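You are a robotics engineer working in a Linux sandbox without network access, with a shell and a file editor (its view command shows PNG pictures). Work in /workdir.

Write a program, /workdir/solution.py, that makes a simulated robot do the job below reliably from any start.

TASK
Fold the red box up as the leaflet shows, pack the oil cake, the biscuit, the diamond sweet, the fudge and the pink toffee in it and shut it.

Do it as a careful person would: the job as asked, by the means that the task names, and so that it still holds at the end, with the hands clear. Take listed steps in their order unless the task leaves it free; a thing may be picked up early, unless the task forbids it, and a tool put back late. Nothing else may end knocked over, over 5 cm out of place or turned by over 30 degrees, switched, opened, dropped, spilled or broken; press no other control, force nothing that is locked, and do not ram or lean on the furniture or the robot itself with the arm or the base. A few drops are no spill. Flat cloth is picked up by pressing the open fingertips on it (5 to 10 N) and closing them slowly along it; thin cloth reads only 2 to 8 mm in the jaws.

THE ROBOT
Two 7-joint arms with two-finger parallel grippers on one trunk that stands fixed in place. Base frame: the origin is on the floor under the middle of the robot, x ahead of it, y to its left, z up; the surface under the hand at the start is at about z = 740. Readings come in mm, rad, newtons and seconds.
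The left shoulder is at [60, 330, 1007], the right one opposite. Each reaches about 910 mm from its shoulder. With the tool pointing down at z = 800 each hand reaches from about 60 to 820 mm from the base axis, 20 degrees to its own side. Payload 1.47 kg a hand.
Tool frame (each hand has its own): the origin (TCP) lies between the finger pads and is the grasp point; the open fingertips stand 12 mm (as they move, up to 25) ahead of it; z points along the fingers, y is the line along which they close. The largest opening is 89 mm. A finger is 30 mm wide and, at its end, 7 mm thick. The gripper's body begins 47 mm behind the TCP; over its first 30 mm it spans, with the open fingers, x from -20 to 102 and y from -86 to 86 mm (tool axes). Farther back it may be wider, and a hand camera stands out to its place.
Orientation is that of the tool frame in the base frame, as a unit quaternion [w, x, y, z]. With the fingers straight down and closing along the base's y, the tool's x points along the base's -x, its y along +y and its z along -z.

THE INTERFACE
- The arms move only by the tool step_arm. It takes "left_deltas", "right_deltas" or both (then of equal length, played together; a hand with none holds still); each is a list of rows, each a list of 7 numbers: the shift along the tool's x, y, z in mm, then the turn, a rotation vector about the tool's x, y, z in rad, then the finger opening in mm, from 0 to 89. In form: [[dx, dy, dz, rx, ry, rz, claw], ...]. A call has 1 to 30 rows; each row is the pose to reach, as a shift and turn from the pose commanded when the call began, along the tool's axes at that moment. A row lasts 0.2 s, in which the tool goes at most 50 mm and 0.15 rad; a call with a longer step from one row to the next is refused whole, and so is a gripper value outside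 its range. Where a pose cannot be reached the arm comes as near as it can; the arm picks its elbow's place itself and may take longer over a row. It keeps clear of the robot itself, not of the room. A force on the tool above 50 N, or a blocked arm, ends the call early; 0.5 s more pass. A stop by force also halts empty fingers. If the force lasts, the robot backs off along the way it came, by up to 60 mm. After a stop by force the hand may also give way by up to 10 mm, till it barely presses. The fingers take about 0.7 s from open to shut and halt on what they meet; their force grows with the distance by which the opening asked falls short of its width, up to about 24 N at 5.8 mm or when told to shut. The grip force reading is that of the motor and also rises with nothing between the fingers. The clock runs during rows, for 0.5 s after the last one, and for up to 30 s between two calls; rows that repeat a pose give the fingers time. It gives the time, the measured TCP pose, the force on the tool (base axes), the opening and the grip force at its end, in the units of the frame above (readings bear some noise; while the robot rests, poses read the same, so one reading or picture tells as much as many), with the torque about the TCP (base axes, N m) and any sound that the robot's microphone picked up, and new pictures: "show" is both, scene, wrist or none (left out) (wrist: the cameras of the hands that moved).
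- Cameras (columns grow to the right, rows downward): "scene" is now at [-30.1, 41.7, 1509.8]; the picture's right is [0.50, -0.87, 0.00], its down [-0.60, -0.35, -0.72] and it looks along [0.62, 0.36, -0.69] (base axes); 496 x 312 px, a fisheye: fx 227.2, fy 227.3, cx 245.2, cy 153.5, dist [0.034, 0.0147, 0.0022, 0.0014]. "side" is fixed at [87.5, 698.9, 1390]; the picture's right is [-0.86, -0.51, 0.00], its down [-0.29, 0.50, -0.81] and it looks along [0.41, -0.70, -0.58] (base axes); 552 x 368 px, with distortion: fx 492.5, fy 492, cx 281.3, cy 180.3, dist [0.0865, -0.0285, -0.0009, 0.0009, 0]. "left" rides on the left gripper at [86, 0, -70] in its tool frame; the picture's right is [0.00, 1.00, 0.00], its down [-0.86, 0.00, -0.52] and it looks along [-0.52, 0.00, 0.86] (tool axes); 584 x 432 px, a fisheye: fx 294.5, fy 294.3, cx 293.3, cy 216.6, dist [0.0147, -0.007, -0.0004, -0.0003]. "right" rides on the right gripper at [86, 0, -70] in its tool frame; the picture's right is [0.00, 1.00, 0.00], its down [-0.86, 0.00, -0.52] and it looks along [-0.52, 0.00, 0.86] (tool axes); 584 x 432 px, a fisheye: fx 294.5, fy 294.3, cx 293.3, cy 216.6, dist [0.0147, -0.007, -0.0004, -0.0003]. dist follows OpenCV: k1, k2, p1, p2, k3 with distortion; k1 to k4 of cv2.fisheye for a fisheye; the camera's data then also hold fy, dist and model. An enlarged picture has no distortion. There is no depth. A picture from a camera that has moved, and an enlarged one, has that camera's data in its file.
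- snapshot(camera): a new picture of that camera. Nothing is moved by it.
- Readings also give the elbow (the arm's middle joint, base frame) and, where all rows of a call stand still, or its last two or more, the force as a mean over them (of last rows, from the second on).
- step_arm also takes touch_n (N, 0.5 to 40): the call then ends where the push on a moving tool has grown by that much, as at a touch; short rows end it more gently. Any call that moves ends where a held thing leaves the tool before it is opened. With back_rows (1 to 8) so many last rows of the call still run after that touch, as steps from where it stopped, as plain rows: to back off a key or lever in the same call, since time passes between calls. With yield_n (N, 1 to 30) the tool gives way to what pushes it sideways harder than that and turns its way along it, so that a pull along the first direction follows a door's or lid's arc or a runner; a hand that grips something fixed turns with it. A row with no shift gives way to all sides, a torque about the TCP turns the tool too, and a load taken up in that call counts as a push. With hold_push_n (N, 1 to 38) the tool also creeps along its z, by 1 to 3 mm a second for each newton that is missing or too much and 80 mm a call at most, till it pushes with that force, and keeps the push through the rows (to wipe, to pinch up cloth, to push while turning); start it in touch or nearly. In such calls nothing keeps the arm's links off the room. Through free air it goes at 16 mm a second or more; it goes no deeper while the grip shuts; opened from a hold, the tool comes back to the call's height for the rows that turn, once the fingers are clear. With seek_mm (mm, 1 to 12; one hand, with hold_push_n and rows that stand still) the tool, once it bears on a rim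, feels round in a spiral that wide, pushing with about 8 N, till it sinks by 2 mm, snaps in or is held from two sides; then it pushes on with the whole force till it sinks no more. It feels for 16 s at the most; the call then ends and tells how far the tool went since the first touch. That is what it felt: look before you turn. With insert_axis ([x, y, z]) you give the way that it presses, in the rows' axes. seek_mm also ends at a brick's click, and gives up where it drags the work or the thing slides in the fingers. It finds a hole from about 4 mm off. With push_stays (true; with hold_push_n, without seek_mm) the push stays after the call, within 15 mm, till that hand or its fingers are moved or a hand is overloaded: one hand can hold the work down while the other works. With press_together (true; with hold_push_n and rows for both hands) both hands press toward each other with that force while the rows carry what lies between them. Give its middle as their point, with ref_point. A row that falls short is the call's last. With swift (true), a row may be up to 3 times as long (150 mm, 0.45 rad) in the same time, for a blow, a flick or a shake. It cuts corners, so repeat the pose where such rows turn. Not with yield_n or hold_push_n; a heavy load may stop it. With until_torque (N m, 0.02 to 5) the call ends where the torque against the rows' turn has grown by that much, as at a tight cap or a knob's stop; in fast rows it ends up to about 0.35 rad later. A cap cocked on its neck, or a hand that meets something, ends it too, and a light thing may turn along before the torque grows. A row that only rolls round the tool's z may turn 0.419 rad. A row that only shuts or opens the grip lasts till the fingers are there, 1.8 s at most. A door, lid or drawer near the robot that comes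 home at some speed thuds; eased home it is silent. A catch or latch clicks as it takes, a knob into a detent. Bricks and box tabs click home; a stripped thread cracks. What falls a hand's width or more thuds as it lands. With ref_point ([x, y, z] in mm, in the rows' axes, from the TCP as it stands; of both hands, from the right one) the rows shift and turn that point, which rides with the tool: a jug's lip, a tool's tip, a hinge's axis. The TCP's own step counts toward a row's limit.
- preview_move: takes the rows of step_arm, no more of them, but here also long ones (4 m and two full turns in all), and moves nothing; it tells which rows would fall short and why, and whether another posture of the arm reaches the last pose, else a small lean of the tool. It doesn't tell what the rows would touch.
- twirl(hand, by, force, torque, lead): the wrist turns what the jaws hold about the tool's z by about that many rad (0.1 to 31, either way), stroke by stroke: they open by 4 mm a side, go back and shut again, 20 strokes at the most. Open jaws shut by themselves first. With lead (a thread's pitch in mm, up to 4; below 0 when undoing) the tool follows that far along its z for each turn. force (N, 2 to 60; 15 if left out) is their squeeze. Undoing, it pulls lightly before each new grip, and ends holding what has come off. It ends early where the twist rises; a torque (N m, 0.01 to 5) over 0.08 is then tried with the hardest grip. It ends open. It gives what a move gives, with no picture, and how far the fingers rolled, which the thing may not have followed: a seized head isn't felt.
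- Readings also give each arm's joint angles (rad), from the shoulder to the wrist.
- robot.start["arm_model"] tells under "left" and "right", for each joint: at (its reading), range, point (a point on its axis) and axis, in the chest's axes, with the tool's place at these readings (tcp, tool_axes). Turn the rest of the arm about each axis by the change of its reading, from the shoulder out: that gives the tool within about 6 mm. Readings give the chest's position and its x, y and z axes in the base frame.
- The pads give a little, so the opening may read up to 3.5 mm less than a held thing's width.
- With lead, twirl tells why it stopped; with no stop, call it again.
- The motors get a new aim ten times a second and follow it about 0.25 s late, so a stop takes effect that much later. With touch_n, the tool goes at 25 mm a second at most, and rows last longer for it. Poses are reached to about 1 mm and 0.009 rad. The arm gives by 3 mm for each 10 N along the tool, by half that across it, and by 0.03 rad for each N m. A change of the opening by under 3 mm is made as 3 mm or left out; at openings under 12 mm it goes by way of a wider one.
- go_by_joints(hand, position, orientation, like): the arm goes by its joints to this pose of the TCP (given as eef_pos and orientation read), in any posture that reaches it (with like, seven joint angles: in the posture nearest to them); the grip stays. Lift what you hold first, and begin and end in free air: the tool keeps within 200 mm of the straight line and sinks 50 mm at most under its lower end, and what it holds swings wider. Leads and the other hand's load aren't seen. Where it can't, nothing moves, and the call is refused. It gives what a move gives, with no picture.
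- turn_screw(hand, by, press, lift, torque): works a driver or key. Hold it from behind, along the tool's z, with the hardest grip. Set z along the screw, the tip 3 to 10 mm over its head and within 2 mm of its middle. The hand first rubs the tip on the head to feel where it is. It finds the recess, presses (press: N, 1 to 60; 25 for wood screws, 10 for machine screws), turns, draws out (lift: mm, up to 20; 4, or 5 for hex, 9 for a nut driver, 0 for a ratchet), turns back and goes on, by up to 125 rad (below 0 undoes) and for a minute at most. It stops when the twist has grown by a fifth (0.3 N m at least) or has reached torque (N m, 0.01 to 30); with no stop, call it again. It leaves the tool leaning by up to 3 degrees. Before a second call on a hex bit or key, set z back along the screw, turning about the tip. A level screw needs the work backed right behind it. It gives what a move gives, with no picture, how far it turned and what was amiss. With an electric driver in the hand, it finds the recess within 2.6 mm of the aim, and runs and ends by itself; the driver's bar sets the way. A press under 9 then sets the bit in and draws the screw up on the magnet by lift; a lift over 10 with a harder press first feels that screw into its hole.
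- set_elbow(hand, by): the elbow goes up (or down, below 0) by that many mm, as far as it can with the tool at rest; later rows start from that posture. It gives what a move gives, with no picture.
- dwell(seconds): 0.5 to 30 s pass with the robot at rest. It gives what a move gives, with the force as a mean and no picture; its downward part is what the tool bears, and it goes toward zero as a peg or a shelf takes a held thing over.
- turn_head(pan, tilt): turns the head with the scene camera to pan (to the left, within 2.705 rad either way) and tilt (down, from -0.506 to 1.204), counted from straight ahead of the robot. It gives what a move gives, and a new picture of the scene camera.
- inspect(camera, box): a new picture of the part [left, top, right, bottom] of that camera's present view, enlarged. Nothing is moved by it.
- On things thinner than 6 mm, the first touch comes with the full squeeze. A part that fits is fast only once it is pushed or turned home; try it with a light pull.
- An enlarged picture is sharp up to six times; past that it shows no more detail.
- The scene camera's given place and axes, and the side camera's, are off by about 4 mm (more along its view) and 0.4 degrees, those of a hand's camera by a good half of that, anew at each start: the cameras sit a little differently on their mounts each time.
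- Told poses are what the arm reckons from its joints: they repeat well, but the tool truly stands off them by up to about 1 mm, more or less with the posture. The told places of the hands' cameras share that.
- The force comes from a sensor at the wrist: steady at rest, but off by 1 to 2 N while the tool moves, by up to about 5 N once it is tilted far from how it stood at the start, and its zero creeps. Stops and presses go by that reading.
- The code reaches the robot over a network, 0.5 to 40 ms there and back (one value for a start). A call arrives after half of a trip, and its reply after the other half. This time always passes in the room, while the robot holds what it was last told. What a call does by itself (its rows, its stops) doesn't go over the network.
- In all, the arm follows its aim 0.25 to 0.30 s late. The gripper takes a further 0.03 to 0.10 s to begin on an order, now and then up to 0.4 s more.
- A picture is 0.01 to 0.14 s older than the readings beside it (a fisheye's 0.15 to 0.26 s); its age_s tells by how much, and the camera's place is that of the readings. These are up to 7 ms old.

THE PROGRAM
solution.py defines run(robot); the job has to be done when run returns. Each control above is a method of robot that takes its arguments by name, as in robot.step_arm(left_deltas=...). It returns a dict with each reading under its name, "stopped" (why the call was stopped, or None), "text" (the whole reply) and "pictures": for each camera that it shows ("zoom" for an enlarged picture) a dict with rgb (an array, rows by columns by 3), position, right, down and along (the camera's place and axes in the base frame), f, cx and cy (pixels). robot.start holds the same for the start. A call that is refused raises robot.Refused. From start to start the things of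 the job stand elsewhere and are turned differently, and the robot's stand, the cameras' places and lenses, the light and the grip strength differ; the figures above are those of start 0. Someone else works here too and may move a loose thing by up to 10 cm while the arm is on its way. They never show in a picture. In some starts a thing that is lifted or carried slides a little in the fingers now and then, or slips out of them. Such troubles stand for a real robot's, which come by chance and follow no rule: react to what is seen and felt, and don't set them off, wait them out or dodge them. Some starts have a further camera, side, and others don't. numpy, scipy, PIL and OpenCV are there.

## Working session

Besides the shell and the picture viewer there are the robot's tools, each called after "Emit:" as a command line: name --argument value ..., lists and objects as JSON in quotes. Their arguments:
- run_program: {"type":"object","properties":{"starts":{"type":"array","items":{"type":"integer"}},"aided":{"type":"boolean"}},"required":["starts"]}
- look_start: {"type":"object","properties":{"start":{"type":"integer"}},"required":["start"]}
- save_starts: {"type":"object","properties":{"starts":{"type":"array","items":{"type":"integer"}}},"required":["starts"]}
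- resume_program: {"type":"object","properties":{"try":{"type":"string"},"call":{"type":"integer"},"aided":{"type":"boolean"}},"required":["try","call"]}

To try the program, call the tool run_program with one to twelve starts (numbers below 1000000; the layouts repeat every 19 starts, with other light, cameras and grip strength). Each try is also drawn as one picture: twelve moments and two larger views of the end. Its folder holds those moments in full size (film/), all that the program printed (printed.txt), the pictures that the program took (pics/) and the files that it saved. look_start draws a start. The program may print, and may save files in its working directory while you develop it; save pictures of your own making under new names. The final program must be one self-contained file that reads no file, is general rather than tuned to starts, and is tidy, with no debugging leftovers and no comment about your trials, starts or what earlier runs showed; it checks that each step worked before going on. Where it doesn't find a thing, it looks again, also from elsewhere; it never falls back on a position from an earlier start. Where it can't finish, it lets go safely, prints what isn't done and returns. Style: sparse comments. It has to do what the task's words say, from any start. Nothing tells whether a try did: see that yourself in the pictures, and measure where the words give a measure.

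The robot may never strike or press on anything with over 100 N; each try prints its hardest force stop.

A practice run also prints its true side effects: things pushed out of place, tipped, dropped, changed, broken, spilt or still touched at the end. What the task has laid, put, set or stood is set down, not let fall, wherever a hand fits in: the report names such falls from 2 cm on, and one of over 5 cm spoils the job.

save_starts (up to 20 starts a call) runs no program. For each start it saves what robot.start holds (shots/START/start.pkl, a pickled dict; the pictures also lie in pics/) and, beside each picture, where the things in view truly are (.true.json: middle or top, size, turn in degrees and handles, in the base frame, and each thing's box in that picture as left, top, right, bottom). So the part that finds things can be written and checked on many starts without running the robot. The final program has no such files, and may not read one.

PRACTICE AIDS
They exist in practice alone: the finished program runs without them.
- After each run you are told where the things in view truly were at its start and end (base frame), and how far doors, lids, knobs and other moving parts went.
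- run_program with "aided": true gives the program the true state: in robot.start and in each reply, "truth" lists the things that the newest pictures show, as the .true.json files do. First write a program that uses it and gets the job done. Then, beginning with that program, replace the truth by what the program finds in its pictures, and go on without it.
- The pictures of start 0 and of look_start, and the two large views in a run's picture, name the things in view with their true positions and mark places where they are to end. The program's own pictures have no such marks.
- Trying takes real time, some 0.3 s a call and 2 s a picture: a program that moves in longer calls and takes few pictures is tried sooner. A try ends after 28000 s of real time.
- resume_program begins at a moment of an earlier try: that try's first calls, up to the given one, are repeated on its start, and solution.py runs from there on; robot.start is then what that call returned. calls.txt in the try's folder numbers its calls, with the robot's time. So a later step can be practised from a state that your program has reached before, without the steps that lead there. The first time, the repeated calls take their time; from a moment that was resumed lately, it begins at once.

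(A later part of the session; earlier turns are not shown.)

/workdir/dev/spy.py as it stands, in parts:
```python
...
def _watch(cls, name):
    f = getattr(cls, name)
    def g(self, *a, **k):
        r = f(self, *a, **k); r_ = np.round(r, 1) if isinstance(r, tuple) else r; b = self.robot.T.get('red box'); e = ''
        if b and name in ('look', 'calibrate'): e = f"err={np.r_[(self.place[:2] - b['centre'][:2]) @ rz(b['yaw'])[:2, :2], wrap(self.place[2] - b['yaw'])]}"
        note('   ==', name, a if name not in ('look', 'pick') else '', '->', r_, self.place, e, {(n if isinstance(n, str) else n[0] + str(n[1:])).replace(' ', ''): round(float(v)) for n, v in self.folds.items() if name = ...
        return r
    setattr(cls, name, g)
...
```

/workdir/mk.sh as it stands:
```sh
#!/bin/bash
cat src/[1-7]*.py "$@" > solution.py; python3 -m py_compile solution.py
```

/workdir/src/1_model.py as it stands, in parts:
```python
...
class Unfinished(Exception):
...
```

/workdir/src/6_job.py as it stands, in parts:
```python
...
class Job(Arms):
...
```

```bash
cd /workdir; cat dev/spy.py; cat dev/inj_side.py; cat src/7_run.py; cat src/3_plan.py
```

```text
# ======== practice harness (not part of the program)
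import sys as _sys, pickle as _pk, traceback as _tb, time as _tm
np.set_printoptions(suppress=True, linewidth=200, precision=1)
_log = open('log.txt', 'w')
def note(*a): _log.write(' '.join(str(x) for x in a) + '\n'); _log.flush()
_pics = []
def _short(n): return ''.join(w[0] for w in n.split()[2:]).upper()
class Spy:
    def __init__(s, robot):
        s.robot, s.start, s.n, s.T, s.job, s.last = robot, robot.start, 0, {}, None, {}
        s.Refused = robot.Refused
        for t in robot.start.get('truth') or []: s.T[t['name']] = t
    def __getattr__(s, name):
        def call(**k):
            if s.n > 650: raise SystemError('call cap')
            s.n += 1; f = _sys._getframe(1); where = []
            while f:
                if f.f_code.co_name not in ('play', 'do', 'call', '<genexpr>', '<listcomp>', 'attempt', '__enter__', '__exit__', 'feel') and 'self' in f.f_locals and isinstance(f.f_locals['self'], Arms):
                    where.append(f.f_code.co_name); s.job = f.f_locals['self']
                f = f.f_back
            try: r = getattr(s.robot, name)(**k)
            except Exception as e: note(f'[{s.n}] REFUSED', name, where, e); raise
            seen = r.get('truth') or []
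            for t in seen: s.T[t['name']] = t
            out = f"[{s.n}] {r.get('time', '')} {'<'.join(where[:2])} {name if name != 'step_arm' else ''}"
            if name == 'snapshot':
                _pics.append(dict(n=s.n, cam=k['camera'], where=where, pic=r['pictures'][k['camera']], truth={t['name']: t for t in seen}, all=dict(s.T), place=np.array(s.job.place), folds=dict(s.job.folds), mounts=dict(s.job.mounts)))
            for h in ('left', 'right'):
                if h + '_deltas' in k or k.get('hand') == h:
                    F = np.array(r.get(h + '_mean force', r[h + '_force'])); q = np.degrees(r[h + '_joint angles']).round().astype(int)
                    out += f" |{h[0]} F={(F @ rz(s.job.place[2])).round(1)} w={r[h + '_gripper_width']}"
                    if r[h + '_grasp_force'] > 1 and r[h + '_gripper_width'] > 12: out += f" gf={r[h + '_grasp_force']}"
                    if h + '_deltas' in k and not r['stopped'] and 'hold_push_n' not in k:
                        p, R, _ = s.job.aim[h]; e = np.array(r[h + '_eef_pos']) - p - R @ k[h + '_deltas'][-1][:3]
                        if np.linalg.norm(e) > 2 + np.linalg.norm(F) * .8: out += f' ERR={e.round(1)}'
                        w_, x_, y_, z_ = r[h + '_orientation']; er = Rotation.from_matrix(Rotation.from_quat([x_, y_, z_, w_]).as_matrix() @ (R @ spin(np.degrees(k[h + '_deltas'][-1][3:6]))).T).as_rotvec() * 1000
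                        if np.linalg.norm(er) > 10 and np.linalg.norm(F) < 1.5: out += f' ERRrot={er.round()}'
                    if name != 'step_arm' or where[0] in ('fly', 'fold_side') or q[1] < 0 and abs(q[2]) > 45 or abs(q[0]) > 160 or abs(q[2]) > 160 or abs(q[4]) > 100 or abs(q[6]) > 168 or q[3] > 170: out += f' q={q}'
            if r.get('heard'): out += f" HEARD {r['heard']}"
            if r.get('stopped') and 'as much as was asked' not in r['stopped']: out += ' left-tool' if 'left the tool' in r['stopped'] else ' STOP ' + r['stopped'][:160]
            odd = [l for l in r['text'].split('\n') if l and not re.match(r'stops so far|(left|right)_|(left|right) joints allow|time|chest|head|stopped|heard|truth|pictures|age', l)]
            if odd and name == 'step_arm': out += ' ODD ' + ' / '.join(odd)[:260]
            for t in seen:
                if 'now' in t and abs(t['now'] - s.last.get(t['name'], 0)) > 2.5: out += f" {_short(t['name'])}={t['now']:.0f}"; s.last[t['name']] = t['now']
                elif 'centre' in t and 'now' not in t and np.linalg.norm(np.subtract(t['centre'], s.last.setdefault(t['name'], t['centre']))) > 6 and t['name'] not in ('cotton wick', 'oil cup'):
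                    out += f" <{t['name']} {t['centre']} {t.get('yaw')} {t.get('tilt')}>"; s.last[t['name']] = t['centre']
            note(out)
            return r
        return call
def _watch(cls, name):
    f = getattr(cls, name)
    def g(self, *a, **k):
        r = f(self, *a, **k); r_ = np.round(r, 1) if isinstance(r, tuple) else r; b = self.robot.T.get('red box'); e = ''
        if b and name in ('look', 'calibrate'): e = f"err={np.r_[(self.place[:2] - b['centre'][:2]) @ rz(b['yaw'])[:2, :2], wrap(self.place[2] - b['yaw'])]}"
        note('   ==', name, a if name not in ('look', 'pick') else '', '->', r_, self.place, e, {(n if isinstance(n, str) else n[0] + str(n[1:])).replace(' ', ''): round(float(v)) for n, v in self.folds.items() if name == 'look' and a and n in [*(a[0] or ()), *(a[1] if len(a) > 1 else ())]} or '', _share[-1:] if name in ('look', 'calibrate') else '')
        return r
    setattr(cls, name, g)
_share = []; _fit = fit_card
def fit_card(*a, **k):
    r = _fit(*a, **k); _share.append(round(float(r[-1]), 2)); return r
for _n in ('look', 'calibrate', 'arrange', 'bite', 'fold_side', 'fold_ear', 'roll_front', 'lock_tabs', 'fold_wing', 'fold_tuck', 'lift_front', 'raise_lid', 'pick', 'put', 'pack', 'shut', 'grip_wall', 'spot', 'fold_lid', 'let_go'):
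    if hasattr(Job, _n): _watch(Job, _n)
_guess = guess_folds
def guess_folds(pics, place, folds, options):
    for name, angles in options.items():
        if name[0] == 'ear':
            ag = lambda tr: [int((card_mask(pic, place, tr) * card_votes(pic['rgb'])).sum()) for pic in pics]
            b = np.array(ag(folds)); note('      ear', name, [int((np.array(ag({**folds, name: a})) - b).sum()) for a in angles])
    return _guess(pics, place, folds, options)
_find = find_sweet
def find_sweet(pic, sweet, near, base, board):
    p, s = _find(pic, sweet, near, base, board); n = [k for k, v in SWEETS.items() if v is sweet][0]; t = _spy[0].T.get(n)
    note('      see', n, p, round(s, 2), '' if not t else f"err={p[:2] - t['centre'][:2]} {wrap(p[2] - t['yaw'] + 33.2 * (n == 'diamond sweet'), 0, sweet.period) * (sweet.period > 45):.0f}")
    return p, s
_spy = []
_run = run
def run(robot):
    t0 = _tm.time()
    _spy.append(Spy(robot))
    try: _run(_spy[0])
    except Exception: note(_tb.format_exc())
    finally:
        note('real', round(_tm.time() - t0))
        if _pics and _pics[0]['truth']: _pk.dump(_pics, open('data.pkl', 'wb'))


_crease, _lift, _side, _ear = crease_path, Job.lift_side, Job.fold_side, Job.fold_ear
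_cases = [(1, 'slip'), (-1, 'slip'), (1, 'stop'), (-1, 'half'), (1, 'half'), (-1, 'stop'), (1, 'slip2')]
def _case(self): return _cases[int(abs(self.robot.start['left_eef_pos'][0] * 10 + self.robot.start['right_eef_pos'][1] * 10)) % len(_cases)]
def _side2(self, side):
    global crease_path
    self.fault = _case(self)[1] if _case(self)[0] == side and ('side', side) not in self.folds else None
    if self.fault: note('   == INJECT', side, self.fault)
    crease_path = (lambda: _crease()[:13] + _crease()[-5:]) if self.fault == 'half' else _crease
    return _side(self, side)
def _lift2(self, hand, azimuth):
    if self.fault in ('slip', 'slip2'):
        x, z = self.bite(hand, azimuth, 131.5, 12.5); r = x - 81.5; top = 28 if self.fault == 'slip' else 42
        self.do(**{hand: [at_wall(azimuth, [finger(81.5 + r * c, z + 1.5 + (r + 3) * s, 6, 40, 1)])[0] for c, s in zip(*cos_sin(np.linspace(4, top, 8)))] + at_wall(azimuth, [finger(140, 25, 6, 40, 1), finger(140, 70, 6, 40, 1)])})
        return False
    r = _lift(self, hand, azimuth)
    if self.fault == 'stop': raise Stopped('injected')
    return r
def _ear2(self, side, end):
    if end < 0 and side > 0: raise Unfinished('short run')
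    return _ear(self, side, end)
Job.fold_side, Job.lift_side, Job.fold_ear = _side2, _lift2, _ear2
def run(robot):
    job = Job(robot)
    steps = [('fold the tray', job.fold_tray),
             ('fold the lid', lambda: job.attempt("fold the lid's flaps", job.fold_lid)),
             ('find the sweets', job.find_sweets),
             *[(f'pack the {name}', lambda name=name: job.attempt(f'pack the {name}', job.pack, name)) for name in SWEETS],
             ('shut the box', lambda: job.attempt('shut the lid', job.shut))]
    try:
        while steps:
            steps[0][1]()
            steps.pop(0)
    except (Unfinished, robot.Refused) as trouble:
        job.let_go()
        print(f'Gave up: {trouble}. Not done: ' + ', '.join(what for what, _ in steps))
# ---------------------------------------------------------------- where to work

BLANK = np.vstack([rim(panel[3], 25)[0] for panel in PANELS.values()])
OVERSTROKE = 1.5  # fingertips grip the card no better than the table does, so it lags behind them
TRAY = rim(PANELS['floor'][3], 25)[0]

# Ground that the card covers, ground that the hands sweep, and where the wrists have to go.
FOLDING = (BLANK, [(-30, -218), (0, -218), (30, -218), (-200, -70), (-200, 0), (-200, 70), (-165, 160), (-165, -160)],
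           {'left': [(150, 0, 270), (207, -15, 240), (0, -55, 275), (-20, -85, 245), (0, -78, 320)],
            'right': [(-233, 15, 276), (134, 223, 275), (-20, 115, 245)]})
PACKING = (np.vstack([TRAY, TRAY + (0, 200)]), [(-70, -125), (0, -125), (70, -125), (-140, -80), (-140, 80), (-150, 250)],
           {'left': [(-41, 19, 337), (6, 27, 337)],
            'right': [(168, 277, 376), (108, 195, 310), (-167, 500, 377), (0, 20, 320)]})


class Ground:
    """What stands around the flat blank, as the scene camera sees it."""

    def __init__(self, pic, place):
        self.view = view = TopView(pic, (600, -200), 600, 5)
        self.corner = view.cells[0, 0].copy()
        x, y = np.moveaxis(view.cells, -1, 0)
        card = (cv2.dilate(view.cover(card_shapes({}), place), np.ones((7, 7))) > 0) & (view.rgb.argmax(2) == 0)
        high, low = view.rgb.max(2), view.rgb.min(2)
        coloured = (high - low > 0.45 * high + 5) & ~card
        things = cv2.dilate(cv2.erode(np.uint8(coloured), np.ones((3, 3))), np.ones((5, 5)))
        drawings = self.drawings(is_red(view.rgb) & ~card, (high > 80) & ~coloured)
        self.edge = self.near_edge(view.rgb[..., 1], ~card & (np.abs(y + 150) < 300))
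        things[x < np.polyval(self.edge, y) + 15] = 0
        blocked = (things > 0) | (distance_transform_edt(drawings == 0) * view.cell < 55) & drawings.any()
        self.room = (distance_transform_edt(~blocked) - distance_transform_edt(blocked)) * view.cell

    @staticmethod
    def drawings(red, paper):
        """The hull of the leaflet's red drawings."""
        count, labels = cv2.connectedComponents(cv2.morphologyEx(np.uint8(red), cv2.MORPH_OPEN, np.ones((3, 3))))
        hull = np.zeros(red.shape, np.uint8)
        for label in range(1, count):
            blob = np.uint8(labels == label)
            ring = cv2.dilate(blob, np.ones((9, 9))) > cv2.dilate(blob, np.ones((5, 5)))
            if blob.sum() > 20 and paper[ring].mean() > 0.35:
                hull |= blob
        if hull.any():
            cv2.fillConvexPoly(hull, cv2.convexHull(cv2.findNonZero(hull)), 1)
        return hull

    def near_edge(self, light, usable):
        """Slope and offset of the line x(y) at which the dark floor ends."""
        x, y = np.moveaxis(self.view.cells[:, 2:-2], -1, 0)
        rise = np.clip(light[:, 4:] - light[:, :-4], 0, 90) * (usable[:, 4:] & usable[:, :-4])
        lines = []
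        for slope in np.linspace(-0.15, 0.15, 13):
            support, offsets = np.histogram(x - slope * y, np.arange(152.5, 400, 5), weights=rise)
            lines.append((support.max(), slope, offsets[support.argmax()] + 2.5))
        return max(lines)[1:]

    def overlap(self, points, places, margin):
        """How far the points come within the margin of something, at each of the places."""
        columns, rows = np.moveaxis(spread(points, places) - self.corner, -1, 0) / self.view.cell
        return np.maximum(margin - map_coordinates(self.room, [rows, columns], order=1, mode='nearest'), 0)

    def cost(self, work, places):
        card, hands, wrists = work
        total = (((places - (450, -130, 180)) / (15, 25, 2)) ** 2).sum(1)
        for points, margin, weight in ((card, 0, 0.3), (card, 20, 0.02), (hands, 0, 2), (hands, 25, 0.05)):
            total += weight * self.overlap(points, places, margin).max(1) ** 2
        total += np.maximum(np.polyval(self.edge, places[:, 1]) + 150 - places[:, 0], 0) ** 2 / 4
        for hand, points in wrists.items():
            level = np.linalg.norm(spread(points, places) - SHOULDERS[hand][:2], axis=2)
            span = np.hypot(level, TABLE + np.array(points)[:, 2] - SHOULDERS[hand][2])
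            total += (np.maximum(span - 675, 0) ** 2 / 8 + np.maximum(255 - span, 0) ** 2 / 4).sum(1)
        return total

    def best(self, work):
        places = np.mgrid[360:540:10, -330:-40:6, 168:204:4].reshape(3, -1).T.astype(float)
        return places[self.cost(work, places).argmin()]

    def route(self, start, goal):
        """Places along which the blank slides from start to goal, bent around what is in the way."""
        def bent(x):
            return np.vstack([start, x.reshape(-1, 3), goal])

        def strain(x):
            stretch = np.diff(bent(x), axis=0) * (1, 1, 2)
            return np.r_[stretch.ravel(), self.overlap(BLANK, bent(x)[1:-1], 35).max(1)]

        return bent(least_squares(strain, np.linspace(start, goal, 14)[1:-1].ravel(), max_nfev=60).x)
```

```bash
cd /workdir; cat src/4_poses.py; sed -n 1,179p src/1_model.py
```

```text
# ---------------------------------------------------------------- poses in the box frame

AWAY = (vec(0, 400, 300), DOWN, 89)


def reach(opening):
    """How far the fingertips stand ahead of the TCP."""
    return np.interp(opening, [0, 15, 30, 50, 70, 89], [24.7, 25.1, 25.0, 22.8, 18.8, 12.2])


def tip_at(point, rot, opening, x=0, y=0):
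    """The pose that puts the point (x, y) of the fingertips' plane there."""
    return point - rot @ vec(x, y, reach(opening)), rot, opening


def raised(pose, height):
    return pose[0] + vec(0, 0, height), pose[1], pose[2]


def withdrawn(pose, distance):
    return pose[0] - pose[1][:, 2] * distance, pose[1], pose[2]


def between(a, b, t):
    turn = Rotation.from_matrix(a[1].T @ b[1]).as_rotvec()
    return a[0] + (b[0] - a[0]) * t, a[1] @ Rotation.from_rotvec(turn * t).as_matrix(), b[2]


def at_wall(azimuth, poses):
    """Poses made for the wall at +x, carried over to the wall at this azimuth."""
    turn, flip = rz(azimuth), rz(180 if azimuth else 0)
    return [(turn @ position, turn @ rot @ flip, opening) for position, rot, opening in poses]


def finger(x, z, tilt, opening, pad=0, y=0, lean=0):
    """Fingers that close along x and lean toward +x; pad picks the outer (1) or the inner (-1) one."""
    return tip_at(vec(x, y, z), rx(-lean) @ ry(tilt) @ ACROSS, opening, y=pad * opening / 2)


def holder(end, x, y, opening, lean=25):
    """Fingertips' corners on the box's floor, the hand leaning toward the lid (1) or the front (-1)."""
    return tip_at(vec(x, y, 3), rz(90 - 90 * end) @ rx(-lean) @ ACROSS, opening, x=15)


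def behind_wall(radius, angle, gap):
    c, s = cos_sin(angle)
    return 81.5 + radius * c + gap * s, 1.5 + radius * s - gap * c


def crease_path():
    """Under a side that stands a little open, then over with it far past upright, for it springs back."""
    under = [(72, 24, 12), (68, 8, 15), (62, 5, 17), (55, 5, 17), (51, 6, 17), (48, 10, 17), (45, 15, 17),
             (40.5, 21, 17), (34.5, 26, 17), (27.5, 30, 18), (17.5, 33, 20)]
    path = [finger(81.5 + x, z, tilt, 0, y=-15) for x, z, tilt in under]
    for a in [*np.linspace(90, 149, 6), *[152] * 55]:
        gap = np.interp(a, (90, 105, 120, 135, 150), (4, 0, -2, -3, -4))
        path.append(finger(*behind_wall(38, a, gap), np.interp(a, (90, 140), (23, 36)), 0, y=-15))
    path += [finger(*behind_wall(40, a, 12), 30, 0, y=-15) for a in (125, 105, 85)]
    return path + [finger(115, 50, 20, 0), finger(125, 90, 10, 0)]


def ear_path(side, end):
    """One finger sweeps the ear inward, and the jaws pinch it against its side wall."""
    def at(x, y, z=19, opening=24):
        return finger(side * (81.5 + x), z, 0, opening, -side, end * (78 + y), end * 20)

    approach, sweep = [at(53, 47, z, 13) for z in (91, 66)], [at(53, 47, 40, 13), at(53, 47, 19, 13), at(41, 50), at(22, 57)]
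    for a in np.arange(12.5, 126, 12.5):
        c, s = cos_sin(a)
        radius = np.interp(a, (0, 70, 100), (43, 44, 42))
        x = np.interp(a, (0, 60, 70, 100), (13, 8.3, 8, 1)) - radius * s + 1.5 * c
        sweep.append(at(x, radius * c + 1.5 * s + 14, 19, max(24, np.interp(a, (75, 110), (14, 4)) - x)))
    sweep += [at(-29, -17, 19, 33), at(-26, -22, 19, 29)] + [at(-23, -24, 19, 26)] * 10
    release = [at(-31, -14, 19, 36), at(-38, 2, 19, 46), at(-38, 20, 19, 56), at(-36, 32, 33, 56), at(-36, 36, 92, 56)]
    return approach, sweep, release


def scoop_path(edge, z):
    """Drags the front flap's edge up, slips a corner of the finger under it and swings the flap up."""
    def pad(x, height, tilt, roll, yaw):
        return tip_at(vec(x, -15, height), rz(yaw) @ rx(-roll) @ ry(tilt) @ ACROSS, 40, -15, 20)

    x = edge - 3.6
    path = [pad(edge - 3.6 * t * t, z + 26 * t, 6 + 4 * t, 0, -4 * t) for t in (0.15, 0.4, 0.7, 1, 1, 1)]
    path += [pad(x, 24, 10 + 15 * t, 25 * t, -4) for t in (0.25, 0.5, 0.75, 1, 1, 1)]
    path += [pad(x + 6 * t * t, 24, 25, 25, -4 + 26 * t) for t in (0.25, 0.5, 0.75, 1, 1, 1)]
    for a in (18, 24, 29, 35, 35, 35, 40, 46, 51, 57, 62, 62, 62):
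        c, s = cos_sin(a)
        path.append(pad(83.5 + 98.5 * c, 98.5 * s - 2, 25, 25, 22))
    return path, [pad(161, 90, 25, 20, 15), pad(196, 80, 25, 10, 5), pad(211, 60, 25, 0, 0)]


def roll_path():
    """Raises the front wall, rolls its inner half over the ears and pinches it home."""
    path = [finger(205, 30, 25, 0), finger(190, 16, 25, 0), finger(178, 16, 25, 0)]
    for a, gap in ((26, 14), (38, 13), (50, 12), (64, 10), (78, 8), (90, 5), (100, 2)):
        path.append(finger(*behind_wall(88, a, gap), 25, 0))
    over = [(60, 82, 25, 25), (51, 74, 25, 50), (44, 64, 22, 62), (47, 57, 20, 52), (48, 50, 18, 46), (47, 43, 15, 44),
            (46, 38, 12, 42), (46, 33, 9, 40), (48, 26, 6, 38), (49, 15, 3, 35), (53, 7, 0, 30), (55, 5.5, 0, 28)]
    path += [finger(*waypoint, pad=-1) for waypoint in over]
    return path + [finger(73, 5.5, 0, 18), finger(78, 6, 0, 8), finger(79, 7.5, 0, 0)]


def wall(z, opening, tilt=0, out=0):
    """Astride the front wall, the tray tipped over its front edge by tilt."""
    position, rot, _ = at_wall(-90, [finger(78 + out, z, 0, opening)])[0]
    return folded('floor', position, {'floor': tilt}), rx(tilt) @ rot, opening


def flap(name, angle, opening, **folds):
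    """Astride a wing or the tuck flap, the hand coming from beyond the lid."""
    x, y, azimuth = 0, 303, 90
    if name != 'tuck':
        slant = np.interp(angle, (0, 30, 90), (10, 15, 45))
        x, y, azimuth = name[1] * np.interp(slant, (10, 45), (103, 100)), 243, 90 - name[1] * slant
    rot, shift = frame(name, {**folds, name: angle})
    return tip_at(rot @ vec(x, y, 1.5) + shift, rot @ rz(azimuth - 90) @ rx(-90) @ DOWN, opening)


def wing_path(side):
    """A slanted finger presses a standing wing nearly flat onto the lid, and the lid onto the table."""
    way = [(116, 120), (116, 90), (109, 58), (104, 45), (99, 38), (90, 37), (84, 36.5), (78, 35), (72, 32), (67, 28.5),
           (62, 23), (58, 18), *[(55, 13)] * 45, (60, 32), (75, 50), (90, 75), (90, 120)]
    return [finger(side * x, z, -25 * side, 0, y=215) for x, z in way]


def pusher(gap=0, **folds):
    """Closed fingers on the outside of the lid."""
    slope = sum(folds.values())
    pitch = np.interp(slope, (38, 60, 90, 130, 180), (28, 38, 52, 70, 75))
    point = vec(0, 262, -gap - 7 * abs(cos_sin(slope - pitch)[0]))
    return tip_at(folded('lid', point, folds), rx(pitch - 90) @ DOWN, 0)


def clasp(lid, along=210, opening=89, pitch=None):
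    """Open fingers, one on the nearly shut lid and one behind the back wall, where it keeps the box from sliding."""
    point = folded('lid', vec(0, along, 0), {'back': 90, 'lid': lid})
    pitch = pitch or np.degrees(np.arcsin((84 - point[1]) / opening))
    return tip_at(point, rx(pitch - 90) @ DOWN, opening, y=-opening / 2)


def guide(y, z, lean=25):
    """Closed fingers that slope over the front wall, their upper corner at this point."""
    return tip_at(vec(0, y, z), rx(lean) @ rz(180) @ ACROSS, 0, x=-15)


def tucker(lid, tuck=122):
    """Closed fingers on the outside of the tuck flap."""
    along, lean = np.interp(lid, (74, 81), (315, 299)), np.interp(lid, (62, 74), (40, 25))
    return guide(*folded('tuck', vec(0, along, 0), {'back': 90, 'lid': lid, 'tuck': tuck})[1:], lean)


# ---------------------------------------------------------------- poses and room for the sweets

CARRY = 66


def grasp(place, lean, z, opening):
    """Fingertips at this height above the table, the camera on the side of the place's yaw."""
    return tip_at(vec(place[0], place[1], TABLE + z), rz(place[2]) @ ry(lean) @ FACING, opening)


def vantage(point, azimuth, z):
    """A pose from which the left camera sees the point, as nearly from above as the arm reaches."""
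    way = point[:2] - 20 * vec(*cos_sin(azimuth)) - SHOULDERS['left'][:2]
    most = np.sqrt(690 ** 2 - (TABLE + z + WRIST - SHOULDERS['left'][2]) ** 2)
    return np.r_[SHOULDERS['left'][:2] + way * min(1, most / np.linalg.norm(way)), TABLE + z], rz(azimuth) @ FACING, 89


def footprint(name, place):
    return spread(SWEETS[name].outline, place[None])[0]


def jaws(opening, thickness):
    return rim(oblong(15, -opening / 2 - thickness, opening / 2 + thickness), 8)[0]


def beyond(points, outline):
    """How far points lie outside a convex outline; below 0 inside it."""
    on, normals = rim(outline, 500)
    return (points @ normals.T - (on * normals).sum(1)).max(-1)


def crowding(points, outlines):
    return sum(np.maximum(5 - beyond(points, outline).min(-1), 0) ** 2 for outline in outlines)


def jutting(points, outline):
    return np.maximum(beyond(points, outline).max(-1) + 3, 0) ** 2


def best_grasp(sweet, place, others, box):
    """Place, lean and opening of the grasp that is best within reach and clear of the others and of the box."""
    options = []
    for azimuth in wrap(place[2] + np.arange(0, 360, sweet.period), 345):
        at = vec(*place[:2], azimuth)
        in_box = np.r_[unplaced(np.r_[place[:2], 0], box)[:2], azimuth - box[2]]
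        for gap in (16, 8) if 190 < azimuth < 480 else ():
            opening = np.ptp(sweet.outline[:, 1]) + gap
            cost = crowding(spread(jaws(opening, 10), at[None]), others) + (abs(azimuth - 270) / 100 - gap / 2)
            fingers = spread(jaws(opening, 17), in_box[None])
            if beyond(in_box[:2], WALLS) < 0:
                cost += jutting(fingers, WALLS) + 100 * (cos_sin(in_box[2])[1] > 0.4)
            else:
                cost += crowding(fingers, [PANELS['floor'][3]])
            for lean in range(-15, 16, 3):
                position, rot, _ = grasp(at, lean, CARRY, opening)
                span = np.linalg.norm(position - WRIST * rot[:, 2] - SHOULDERS['left'])
                options.append((np.sum(cost) + max(span - 695, 0) ** 2 / 10 + abs(lean) / 3, at, lean, opening))
    return min(options, key=lambda option: option[0])[1:]


def free_slot(sweet, others):
    """The place in the box, nearest to the one meant for the sweet, that leaves room for it and the fingers."""
    slots = np.vstack([sweet.slot, np.mgrid[-51:52:3, -45:49:3, 170:271:20].reshape(3, -1).T])
    body, opening = spread(np.vstack([rim(sweet.outline, 8)[0], (0, 0)]), slots), np.ptp(sweet.outline[:, 1]) + 7
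    cost = crowding(body, others) + crowding(spread(jaws(opening, 10), slots), others)
    cost += 5 * jutting(body, INSIDE) + 5 * jutting(spread(jaws(opening, 17), slots), WALLS)
    return slots[np.argmin(cost + np.linalg.norm((slots - sweet.slot) / (10, 10, 30), axis=1))]


"""Folds the red mailer box, packs the five sweets in it and shuts it.

Box frame: origin on the table under the middle of the box's floor, +y toward the lid, z up.
A place is (x, y, yaw) on the table, a pose is (position, rotation, finger opening).
Lengths are in mm, angles in degrees.
"""
import re
from collections import namedtuple
from contextlib import contextmanager, suppress

import cv2
import numpy as np
from scipy.ndimage import distance_transform_edt, map_coordinates
from scipy.optimize import least_squares
from scipy.spatial.transform import Rotation

TABLE = 740.0
DOWN = np.diag([-1.0, 1.0, -1.0])
FACING = np.diag([1.0, -1.0, -1.0])
ACROSS = np.array([[0, 1, 0], [1, 0, 0], [0, 0, -1.0]])
SHOULDERS = {'left': np.array([60, 330, 1007.0]), 'right': np.array([60, -330, 1007.0])}
WRIST = 247


class Unfinished(Exception):
    pass


class Stopped(Unfinished):
    pass


def vec(*values):
    return np.array(values, float)


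def spin(rotvec):
    return Rotation.from_rotvec(np.radians(rotvec)).as_matrix()


def rx(a):
    return spin([a, 0, 0])


def ry(a):
    return spin([0, a, 0])


def rz(a):
    return spin([0, 0, a])


def cos_sin(a):
    return np.cos(np.radians(a)), np.sin(np.radians(a))


def bearing(v):
    return np.degrees(np.arctan2(v[1], v[0]))


def wrap(a, middle=0.0, period=360):
    return (a - middle + period / 2) % period - period / 2 + middle


def placed(points, place):
    return points @ rz(place[2]).T + vec(place[0], place[1], TABLE)


def unplaced(points, place):
    return (points - vec(place[0], place[1], TABLE)) @ rz(place[2])


def spread(points, places):
    """The points as they lie at each of the places."""
    c, s = (v[:, None] for v in cos_sin(places[:, 2]))
    x, y = np.transpose(points)[:2]
    return np.stack([places[:, :1] + c * x - s * y, places[:, 1:2] + s * x + c * y], -1)


# ---------------------------------------------------------------- the card

def mirrored(half):
    return half + [(-x, y) for x, y in half[::-1]]


def card_panels():
    """Per panel: its parent, a point on its crease, the axis of its fold, its outline in the flat blank."""
    panels = {
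        'floor': (None, (0, -83), (1, 0), mirrored([(81.5, -81.5), (81.5, 81.5)])),
        'back': ('floor', (0, 81.5), (1, 0), mirrored([(81.5, 81.5), (81.5, 131.5)])),
        'lid': ('back', (0, 131.5), (1, 0), mirrored([(77, 131.5), (77, 285)])),
        'tuck': ('lid', (0, 285), (1, 0), mirrored([(71.5, 285), (60.5, 326.5)])),
        'front': ('floor', (0, -81.5), (-1, 0), mirrored([(81.5, -131.2), (81.5, -81.5)])),
        'top': ('front', (0, -131.2), (-1, 0), mirrored([(78, -138), (78, -131.2)])),
        'inner': ('top', (0, -138), (-1, 0),
                  mirrored([(29, -185), (31, -187.5), (59, -187.5), (61, -185), (75, -185), (78, -138)])),
    }
    side = [(81.5, -78.5), (131, -78.5), (131, 78.5), (81.5, 78.5)]
    wing = [(77, 137.5), (93, 145.5), (106.5, 161.5), (118.5, 184), (118.5, 262), (77, 278)]
    ear = [(85.5, 78), (129.2, 78), (129.2, 115), (120, 136.4), (85.5, 136.4)]
    for s in (1, -1):
        panels['side', s] = ('floor', (81.5 * s, 0), (0, -s), [(s * x, y) for x, y in side][::s])
        panels['wing', s] = ('lid', (77 * s, 0), (0, -s), [(s * x, y) for x, y in wing][::s])
        for e in (1, -1):
            panels['ear', s, e] = (('side', s), (0, 78 * e), (e, 0), [(s * x, e * y) for x, y in ear][::s * e])
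    return panels


PANELS = card_panels()


def frame(name, folds):
    """Rotation and shift that take a panel from the flat blank to where the folds put it."""
    if name is None:
        return np.eye(3), np.zeros(3)
    parent, point, axis, _ = PANELS[name]
    rot, shift = frame(parent, folds)
    if not folds.get(name):
        return rot, shift
    point, turn = vec(*point, 1.5), spin(vec(*axis, 0) * folds[name])
    return rot @ turn, rot @ (point - turn @ point) + shift


def folded(name, points, folds):
    rot, shift = frame(name, folds)
    return points @ rot.T + shift


def lifted(outline, height):
    return np.insert(np.array(outline, float), 2, height, 1)


def card_shapes(folds):
    return [folded(name, lifted(panel[3], 3), folds) for name, panel in PANELS.items()]


def rim(outline, gap):
    """Points along an anticlockwise outline, with their outward normals."""
    points, normals = [], []
    for a, b in zip(np.array(outline, float), np.roll(outline, -1, 0)):
        length = np.linalg.norm(b - a)
        n = max(1, round(length / gap))
        points += [a + (b - a) * (i + 0.5) / n for i in range(n)]
        normals += [vec(b[1] - a[1], a[0] - b[0]) / length] * n
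    return np.array(points), np.array(normals)


RIMS = {name: rim(panel[3], 7) for name, panel in PANELS.items()}


# ---------------------------------------------------------------- the sweets

def oblong(half_x, low, high):
    return np.array(mirrored([(half_x, low), (half_x, high)]), float)


def disc(radius):
    return radius * np.transpose(cos_sin(np.arange(0, 360, 22.5)))


# The jaws close along an outline's y. band: the heights between which a sweet shows its colour.
# A shade is a tone, counted from that of the table, with its tolerance; a second one stands for glare.
Sweet = namedtuple('Sweet', 'outline height period grips slot band shades')
SWEETS = {
    'oil cake': Sweet(disc(23.5), 29, 15, (40,), (-41, 19, 191), (1, 10), [((0.52, -0.38, -0.95), (0.16, 0.22, 0.55))]),
    'biscuit': Sweet(disc(24.5), 16, 15, (47.3, 46.3, 45.3, 44), (-21, -33, 259), (0, 16),
                     [((0.25, -0.9, -0.55), (0.17, 0.35, 0.9)), ((0.13, -0.48, -0.3), (0.1, 0.14, 0.7))]),
    'diamond sweet': Sweet(vec((24.3, 15.9), (-10.4, 15.9), (-24.3, -15.9), (10.4, -15.9)), 17, 180, (30.1, 29.1, 28),
                           (6, 27, 204), (14, 17),
                           [((0.02, -0.09, 0.1), (0.08, 0.055, 0.42)), ((-0.07, -0.025, 0.2), (0.05, 0.035, 0.3))]),
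    'fudge': Sweet(oblong(22, -15, 15), 20, 180, (28.3, 27.3, 26), (38, -29, 178), (6, 20),
                   [((0.17, -0.03, -1.25), (0.13, 0.17, 0.55)), ((0.04, 0.04, -0.25), (0.07, 0.06, 0.5))]),
    'pink toffee': Sweet(oblong(17, -17, 17), 18, 90, (32.3, 31.3, 30), (47, 29, 180), (2, 18),
                         [((0.27, 0.2, -0.1), (0.16, 0.08, 0.45))]),
}
BOARD, BOARD_TOP = oblong(75, -120, 120), 8
INSIDE, WALLS = oblong(71, -64, 68), oblong(79, -73, 77)
```

```bash
cd /workdir; ls runs/073_start304 runs/073_start304/pics | head -80; sed -n 150,260p runs/073_start304/calls.txt | cut -c1-160
```

```text
runs/073_start304:
calls.txt
film
film.png
pics
printed.txt
solution.py

runs/073_start304/pics:
000_left.json
000_left.png
000_right.json
000_right.png
000_scene.json
000_scene.png
000_side.json
000_side.png
004_scene.json
004_scene.png
005_scene.json
005_scene.png
010_right.json
010_right.png
012_right.json
012_right.png
015_right.json
015_right.png
017_right.json
017_right.png
022_right.json
022_right.png
029_right.json
029_right.png
035_right.json
035_right.png
041_left.json
041_left.png
043_left.json
043_left.png
046_left.json
046_left.png
048_left.json
048_left.png
053_right.json
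053_right.png
082_right.json
082_right.png
108_right.json
108_right.png
121_right.json
121_right.png
134_right.json
134_right.png
148_right.json
148_right.png
149_left.json
149_left.png
161_right.json
161_right.png
162_left.json
162_left.png
180_right.json
180_right.png
200_right.json
200_right.png
245_left.json
245_left.png
259_left.json
259_left.png
273_left.json
273_left.png
287_left.json
287_left.png
301_left.json
301_left.png
150 303.1 s step_arm
151 304.4 s step_arm
152 306.0 s step_arm
153 307.5 s step_arm
154 309.1 s step_arm
155 310.6 s step_arm
156 317.0 s step_arm
157 319.0 s step_arm
158 321.0 s step_arm
159 322.1 s step_arm
160 323.8 s step_arm
161 327.5 s step_arm
162 328.6 s step_arm
163 329.7 s step_arm
164 330.7 s step_arm
165 333.1 s step_arm
166 333.1 s snapshot
167 335.2 s step_arm
168 337.4 s step_arm
169 340.4 s step_arm
170 343.1 s step_arm
171 345.1 s step_arm
172 347.2 s step_arm
173 349.8 s step_arm
174 351.8 s step_arm
175 357.8 s step_arm
176 363.7 s step_arm
177 368.1 s step_arm
178 372.7 s step_arm
179 375.6 s step_arm
180 377.9 s step_arm
181 383.9 s step_arm
182 388.2 s step_arm
183 392.6 s step_arm
184 395.4 s step_arm
185 397.1 s step_arm
186 402.7 s step_arm
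187 407.2 s step_arm
188 410.6 s step_arm
189 416.6 s step_arm
190 422.3 s step_arm
191 428.1 s step_arm
192 433.8 s step_arm
193 439.6 s step_arm
194 445.4 s step_arm
195 447.7 s step_arm
196 449.7 s step_arm
197 451.0 s step_arm
198 452.9 s step_arm
199 458.5 s step_arm
200 460.5 s step_arm
201 461.6 s step_arm
202 463.6 s step_arm
203 466.3 s step_arm
204 468.4 s step_arm
205 468.5 s snapshot
206 470.9 s step_arm
207 473.1 s step_arm
208 475.1 s step_arm
209 477.1 s step_arm
210 479.8 s step_arm
211 482.0 s step_arm
212 483.7 s step_arm
213 486.0 s step_arm
214 488.0 s step_arm
215 489.7 s step_arm
216 492.4 s step_arm
217 494.6 s step_arm
218 494.6 s snapshot
219 497.1 s step_arm
220 499.2 s step_arm
221 501.3 s step_arm
222 502.6 s step_arm
223 504.5 s step_arm
224 506.7 s step_arm
225 508.5 s step_arm
226 509.8 s step_arm
227 511.8 s step_arm
228 513.8 s step_arm
229 516.3 s step_arm
230 518.5 s step_arm
231 518.5 s snapshot
232 521.0 s step_arm
233 523.2 s step_arm
234 525.2 s step_arm
235 526.4 s step_arm
236 528.5 s step_arm
237 531.0 s step_arm
238 533.6 s step_arm
239 534.9 s step_arm
240 536.9 s step_arm
241 538.8 s step_arm
242 541.4 s step_arm
243 543.5 s step_arm
244 543.6 s snapshot
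245 546.0 s step_arm
246 548.2 s step_arm
247 550.2 s step_arm
248 551.4 s step_arm
249 554.1 s step_arm
250 556.3 s step_arm
251 558.0 s step_arm
252 559.4 s step_arm
253 561.4 s step_arm
254 563.3 s step_arm
255 565.8 s step_arm
256 568.0 s step_arm
257 568.0 s snapshot
258 569.3 s step_arm
259 571.8 s step_arm
260 572.8 s step_arm
```

```bash
cd /workdir; cat > dev/short_lid.py <<'E'


def _stop(self): raise Unfinished('short run')
Job.find_sweets = _stop
_watch(Job, 'take_flap')
E
./mk.sh dev/spy.py dev/short_lid.py
```

```text
(no output)
```

Emit:
run_program --starts '[304,311]' --aided true

```text
start 304: the program ran to its end; ended at 571 s after 261 calls; force stops 0; side effects: none; picture: runs/074_start304/film.png
truly, at the start (base frame, mm): red box middle [463.0, -102.0, 741.0], turned 172.0 degrees; oil cake middle [423.0, 190.0, 762.0], turned -88.0 degrees; red box inside top [462.0, -103.0, 743.0], turned 172.0 degrees; biscuit middle [462.0, 263.0, 756.0], turned -88.0 degrees; diamond sweet middle [505.0, 193.0, 756.0], turned -80.0 degrees; fudge middle [544.0, 266.0, 758.0], turned -4.0 degrees; pink toffee middle [587.0, 196.0, 757.0], turned -95.0 degrees; red box front wall middle [477.0, 4.0, 741.0], turned to -0.0 degrees (shut 90.0, open 0.0); cotton wick middle [445.0, 402.0, 757.0], turned 90.0 degrees; cotton wick middle [395.0, 402.0, 757.0], turned 90.0 degrees; red box wall top middle [481.0, 32.0, 741.0], turned to 0.0 degrees (shut 90.0, open 0.0); cotton wick middle [495.0, 402.0, 757.0], turned 90.0 degrees; leaf-lined board middle [504.0, 229.0, 744.0], turned -88.0 degrees; red box inner wall middle [485.0, 60.0, 741.0], turned to 0.0 degrees (shut 90.0, open 0.0); cotton wick middle [345.0, 402.0,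 757.0], turned 90.0 degrees; red box right front ear middle [372.0, 19.0, 741.0], turned to -0.0 degrees (shut 90.0, open 0.0)
truly, at the end (base frame, mm): red box middle [442.0, -151.0, 741.0], turned -180.0 degrees; oil cake middle [423.0, 190.0, 762.0], turned -88.0 degrees; red box inside top [442.0, -153.0, 743.0], turned -180.0 degrees; biscuit middle [462.0, 263.0, 756.0], turned -88.0 degrees; diamond sweet middle [505.0, 193.0, 756.0], turned -80.0 degrees; fudge middle [544.0, 266.0, 758.0], turned -4.0 degrees; pink toffee middle [587.0, 196.0, 757.0], turned -95.0 degrees; red box right side middle [360.0, -151.0, 767.0], turned to 89.3 degrees (shut 90.0, open 0.0); red box wall top middle [442.0, -72.0, 792.0], turned to 84.7 degrees (shut 90.0, open 0.0); red box right back ear middle [388.0, -234.0, 767.0], turned to 80.4 degrees (shut 90.0, open 0.0); red box right front ear middle [389.0, -73.0, 767.0], turned to 89.6 degrees (shut 90.0, open 0.0); red box inner wall middle [442.0, -76.0, 767.0], turned to 94.4 degrees (shut 90.0, open 0.0); red box front wall middle [442.0, -69.0, 767.0], turned to 89.4 degrees (shut 90.0, open 0.0); red box left back ear middle [497.0, -233.0, 767.0], turned to 80.5 degrees (shut 90.0, open 0.0); red box lid flap middle [444.0, -445.0, 786.0], turned to 44.3 degrees (shut 90.0, open 0.0); red box right lid wing middle [369.0, -358.0, 776.0], turned to 98.3 degrees (shut 90.0, open 0.0)
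truly, parts that move: red box front wall turns from 90 (shut) to 0 (open) degrees: -0 at the start, -0 to 90.6 on the way, 89.4 at the end; red box wall top turns from 90 (shut) to 0 (open) degrees: 0 at the start, 0 to 93.4 on the way, 84.7 at the end; red box inner wall turns from 90 (shut) to 0 (open) degrees: 0 at the start, 0 to 109.2 on the way, 94.4 at the end; red box right front ear turns from 90 (shut) to 0 (open) degrees: -0 at the start, -38.1 to 150.2 on the way, 89.6 at the end; red box right side turns from 90 (shut) to 0 (open) degrees: -0 at the start, -0 to 149.2 on the way, 89.3 at the end; red box left front ear turns from 90 (shut) to 0 (open) degrees: -0 at the start, -28 to 150.4 on the way, 89.6 at the end; red box left side turns from 90 (shut) to 0 (open) degrees: -0 at the start, -0 to 146.8 on the way, 89.3 at the end; red box back wall turns from 90 (shut) to 0 (open) degrees: -0 at the start, -0 to 2.6 on the way, 2.6 at the end
Gave up: could not fold the lid's flaps. Not done: fold the lid, find the sweets, pack the oil cake, pack the biscuit, pack the diamond sweet, pack the fudge, pack the pink toffee, shut the box

start 311: the program ran to its end; ended at 192 s after 124 calls; force stops 0; side effects: none; picture: runs/074_start311/film.png
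truly, at the start (base frame, mm): red box middle [514.0, -292.0, 741.0], turned 173.0 degrees; oil cake middle [599.0, 124.0, 762.0], turned 109.0 degrees; red box inside top [514.0, -294.0, 743.0], turned 173.0 degrees; biscuit middle [584.0, 43.0, 756.0], turned 109.0 degrees; diamond sweet middle [521.0, 97.0, 756.0], turned 117.0 degrees; fudge middle [506.0, 16.0, 758.0], turned -167.0 degrees; pink toffee middle [444.0, 70.0, 757.0], turned 102.0 degrees; cotton wick middle [445.0, 202.0, 757.0], turned 90.0 degrees; red box right side middle [408.0, -280.0, 741.0], turned to -0.0 degrees (shut 90.0, open 0.0); red box right front ear middle [420.0, -174.0, 741.0], turned to -0.0 degrees (shut 90.0, open 0.0); cotton wick middle [495.0, 202.0, 757.0], turned 90.0 degrees; leaf-lined board middle [533.0, 63.0, 744.0], turned 109.0 degrees; red box front wall middle [526.0, -186.0, 741.0], turned to -0.0 degrees (shut 90.0, open 0.0); cotton wick middle [545.0, 202.0, 757.0], turned 90.0 degrees; red box right back ear middle [396.0, -386.0, 741.0], turned to 0.0 degrees (shut 90.0, open 0.0); red box wall top middle [529.0, -158.0, 741.0], turned to -0.0 degrees (shut 90.0, open 0.0)
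truly, at the end (base frame, mm): red box middle [458.0, -286.0, 741.0], turned 177.0 degrees; oil cake middle [599.0, 124.0, 762.0], turned 109.0 degrees; red box inside top [457.0, -287.0, 743.0], turned 177.0 degrees; biscuit middle [584.0, 43.0, 756.0], turned 109.0 degrees; diamond sweet middle [521.0, 97.0, 756.0], turned 117.0 degrees; fudge middle [506.0, 16.0, 758.0], turned -167.0 degrees; pink toffee middle [444.0, 70.0, 757.0], turned 102.0 degrees; red box right side middle [376.0, -281.0, 767.0], turned to 90.1 degrees (shut 90.0, open 0.0); red box right front ear middle [370.0, -176.0, 767.0], turned to -24.4 degrees (shut 90.0, open 0.0); red box right back ear middle [359.0, -384.0, 767.0], turned to -24.4 degrees (shut 90.0, open 0.0); red box front wall middle [464.0, -179.0, 741.0], turned to -0.0 degrees (shut 90.0, open 0.0); red box back wall middle [451.0, -392.0, 741.0], turned to -0.0 degrees (shut 90.0, open 0.0); red box wall top middle [465.0, -151.0, 742.0], turned to 0.1 degrees (shut 90.0, open 0.0); red box inner wall middle [467.0, -123.0, 742.0], turned to 0.0 degrees (shut 90.0, open 0.0); red box left side middle [564.0, -292.0, 742.0], turned to 0.1 degrees (shut 90.0, open 0.0); red box right lid wing middle [349.0, -491.0, 742.0], turned to 0.2 degrees (shut 90.0, open 0.0)
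truly, parts that move: red box right side turns from 90 (shut) to 0 (open) degrees: -0 at the start, -0 to 151.4 on the way, 90.1 at the end; red box right front ear turns from 90 (shut) to 0 (open) degrees: -0 at the start, -46.7 to -0 on the way, -24.4 at the end; red box front wall turns from 90 (shut) to 0 (open) degrees: -0 at the start, -0 to -0 on the way, -0 at the end; red box right back ear turns from 90 (shut) to 0 (open) degrees: 0 at the start, -46.7 to 0.1 on the way, -24.4 at the end; red box wall top turns from 90 (shut) to 0 (open) degrees: -0 at the start, -0 to 0.1 on the way, 0.1 at the end; red box inner wall turns from 90 (shut) to 0 (open) degrees: 0 at the start, 0 to 0 on the way, 0 at the end; red box right lid wing turns from 90 (shut) to 0 (open) degrees: 0 at the start, 0 to 0.2 on the way, 0.2 at the end; red box lid turns from 90 (shut) to 0 (open) degrees: 0 at the start, 0 to 0 on the way, 0 at the end
Gave up: a move was stopped (out of reach). Not done: fold the tray, fold the lid, find the sweets, pack the oil cake, pack the biscuit, pack the diamond sweet, pack the fudge, pack the pink toffee, shut the box
```

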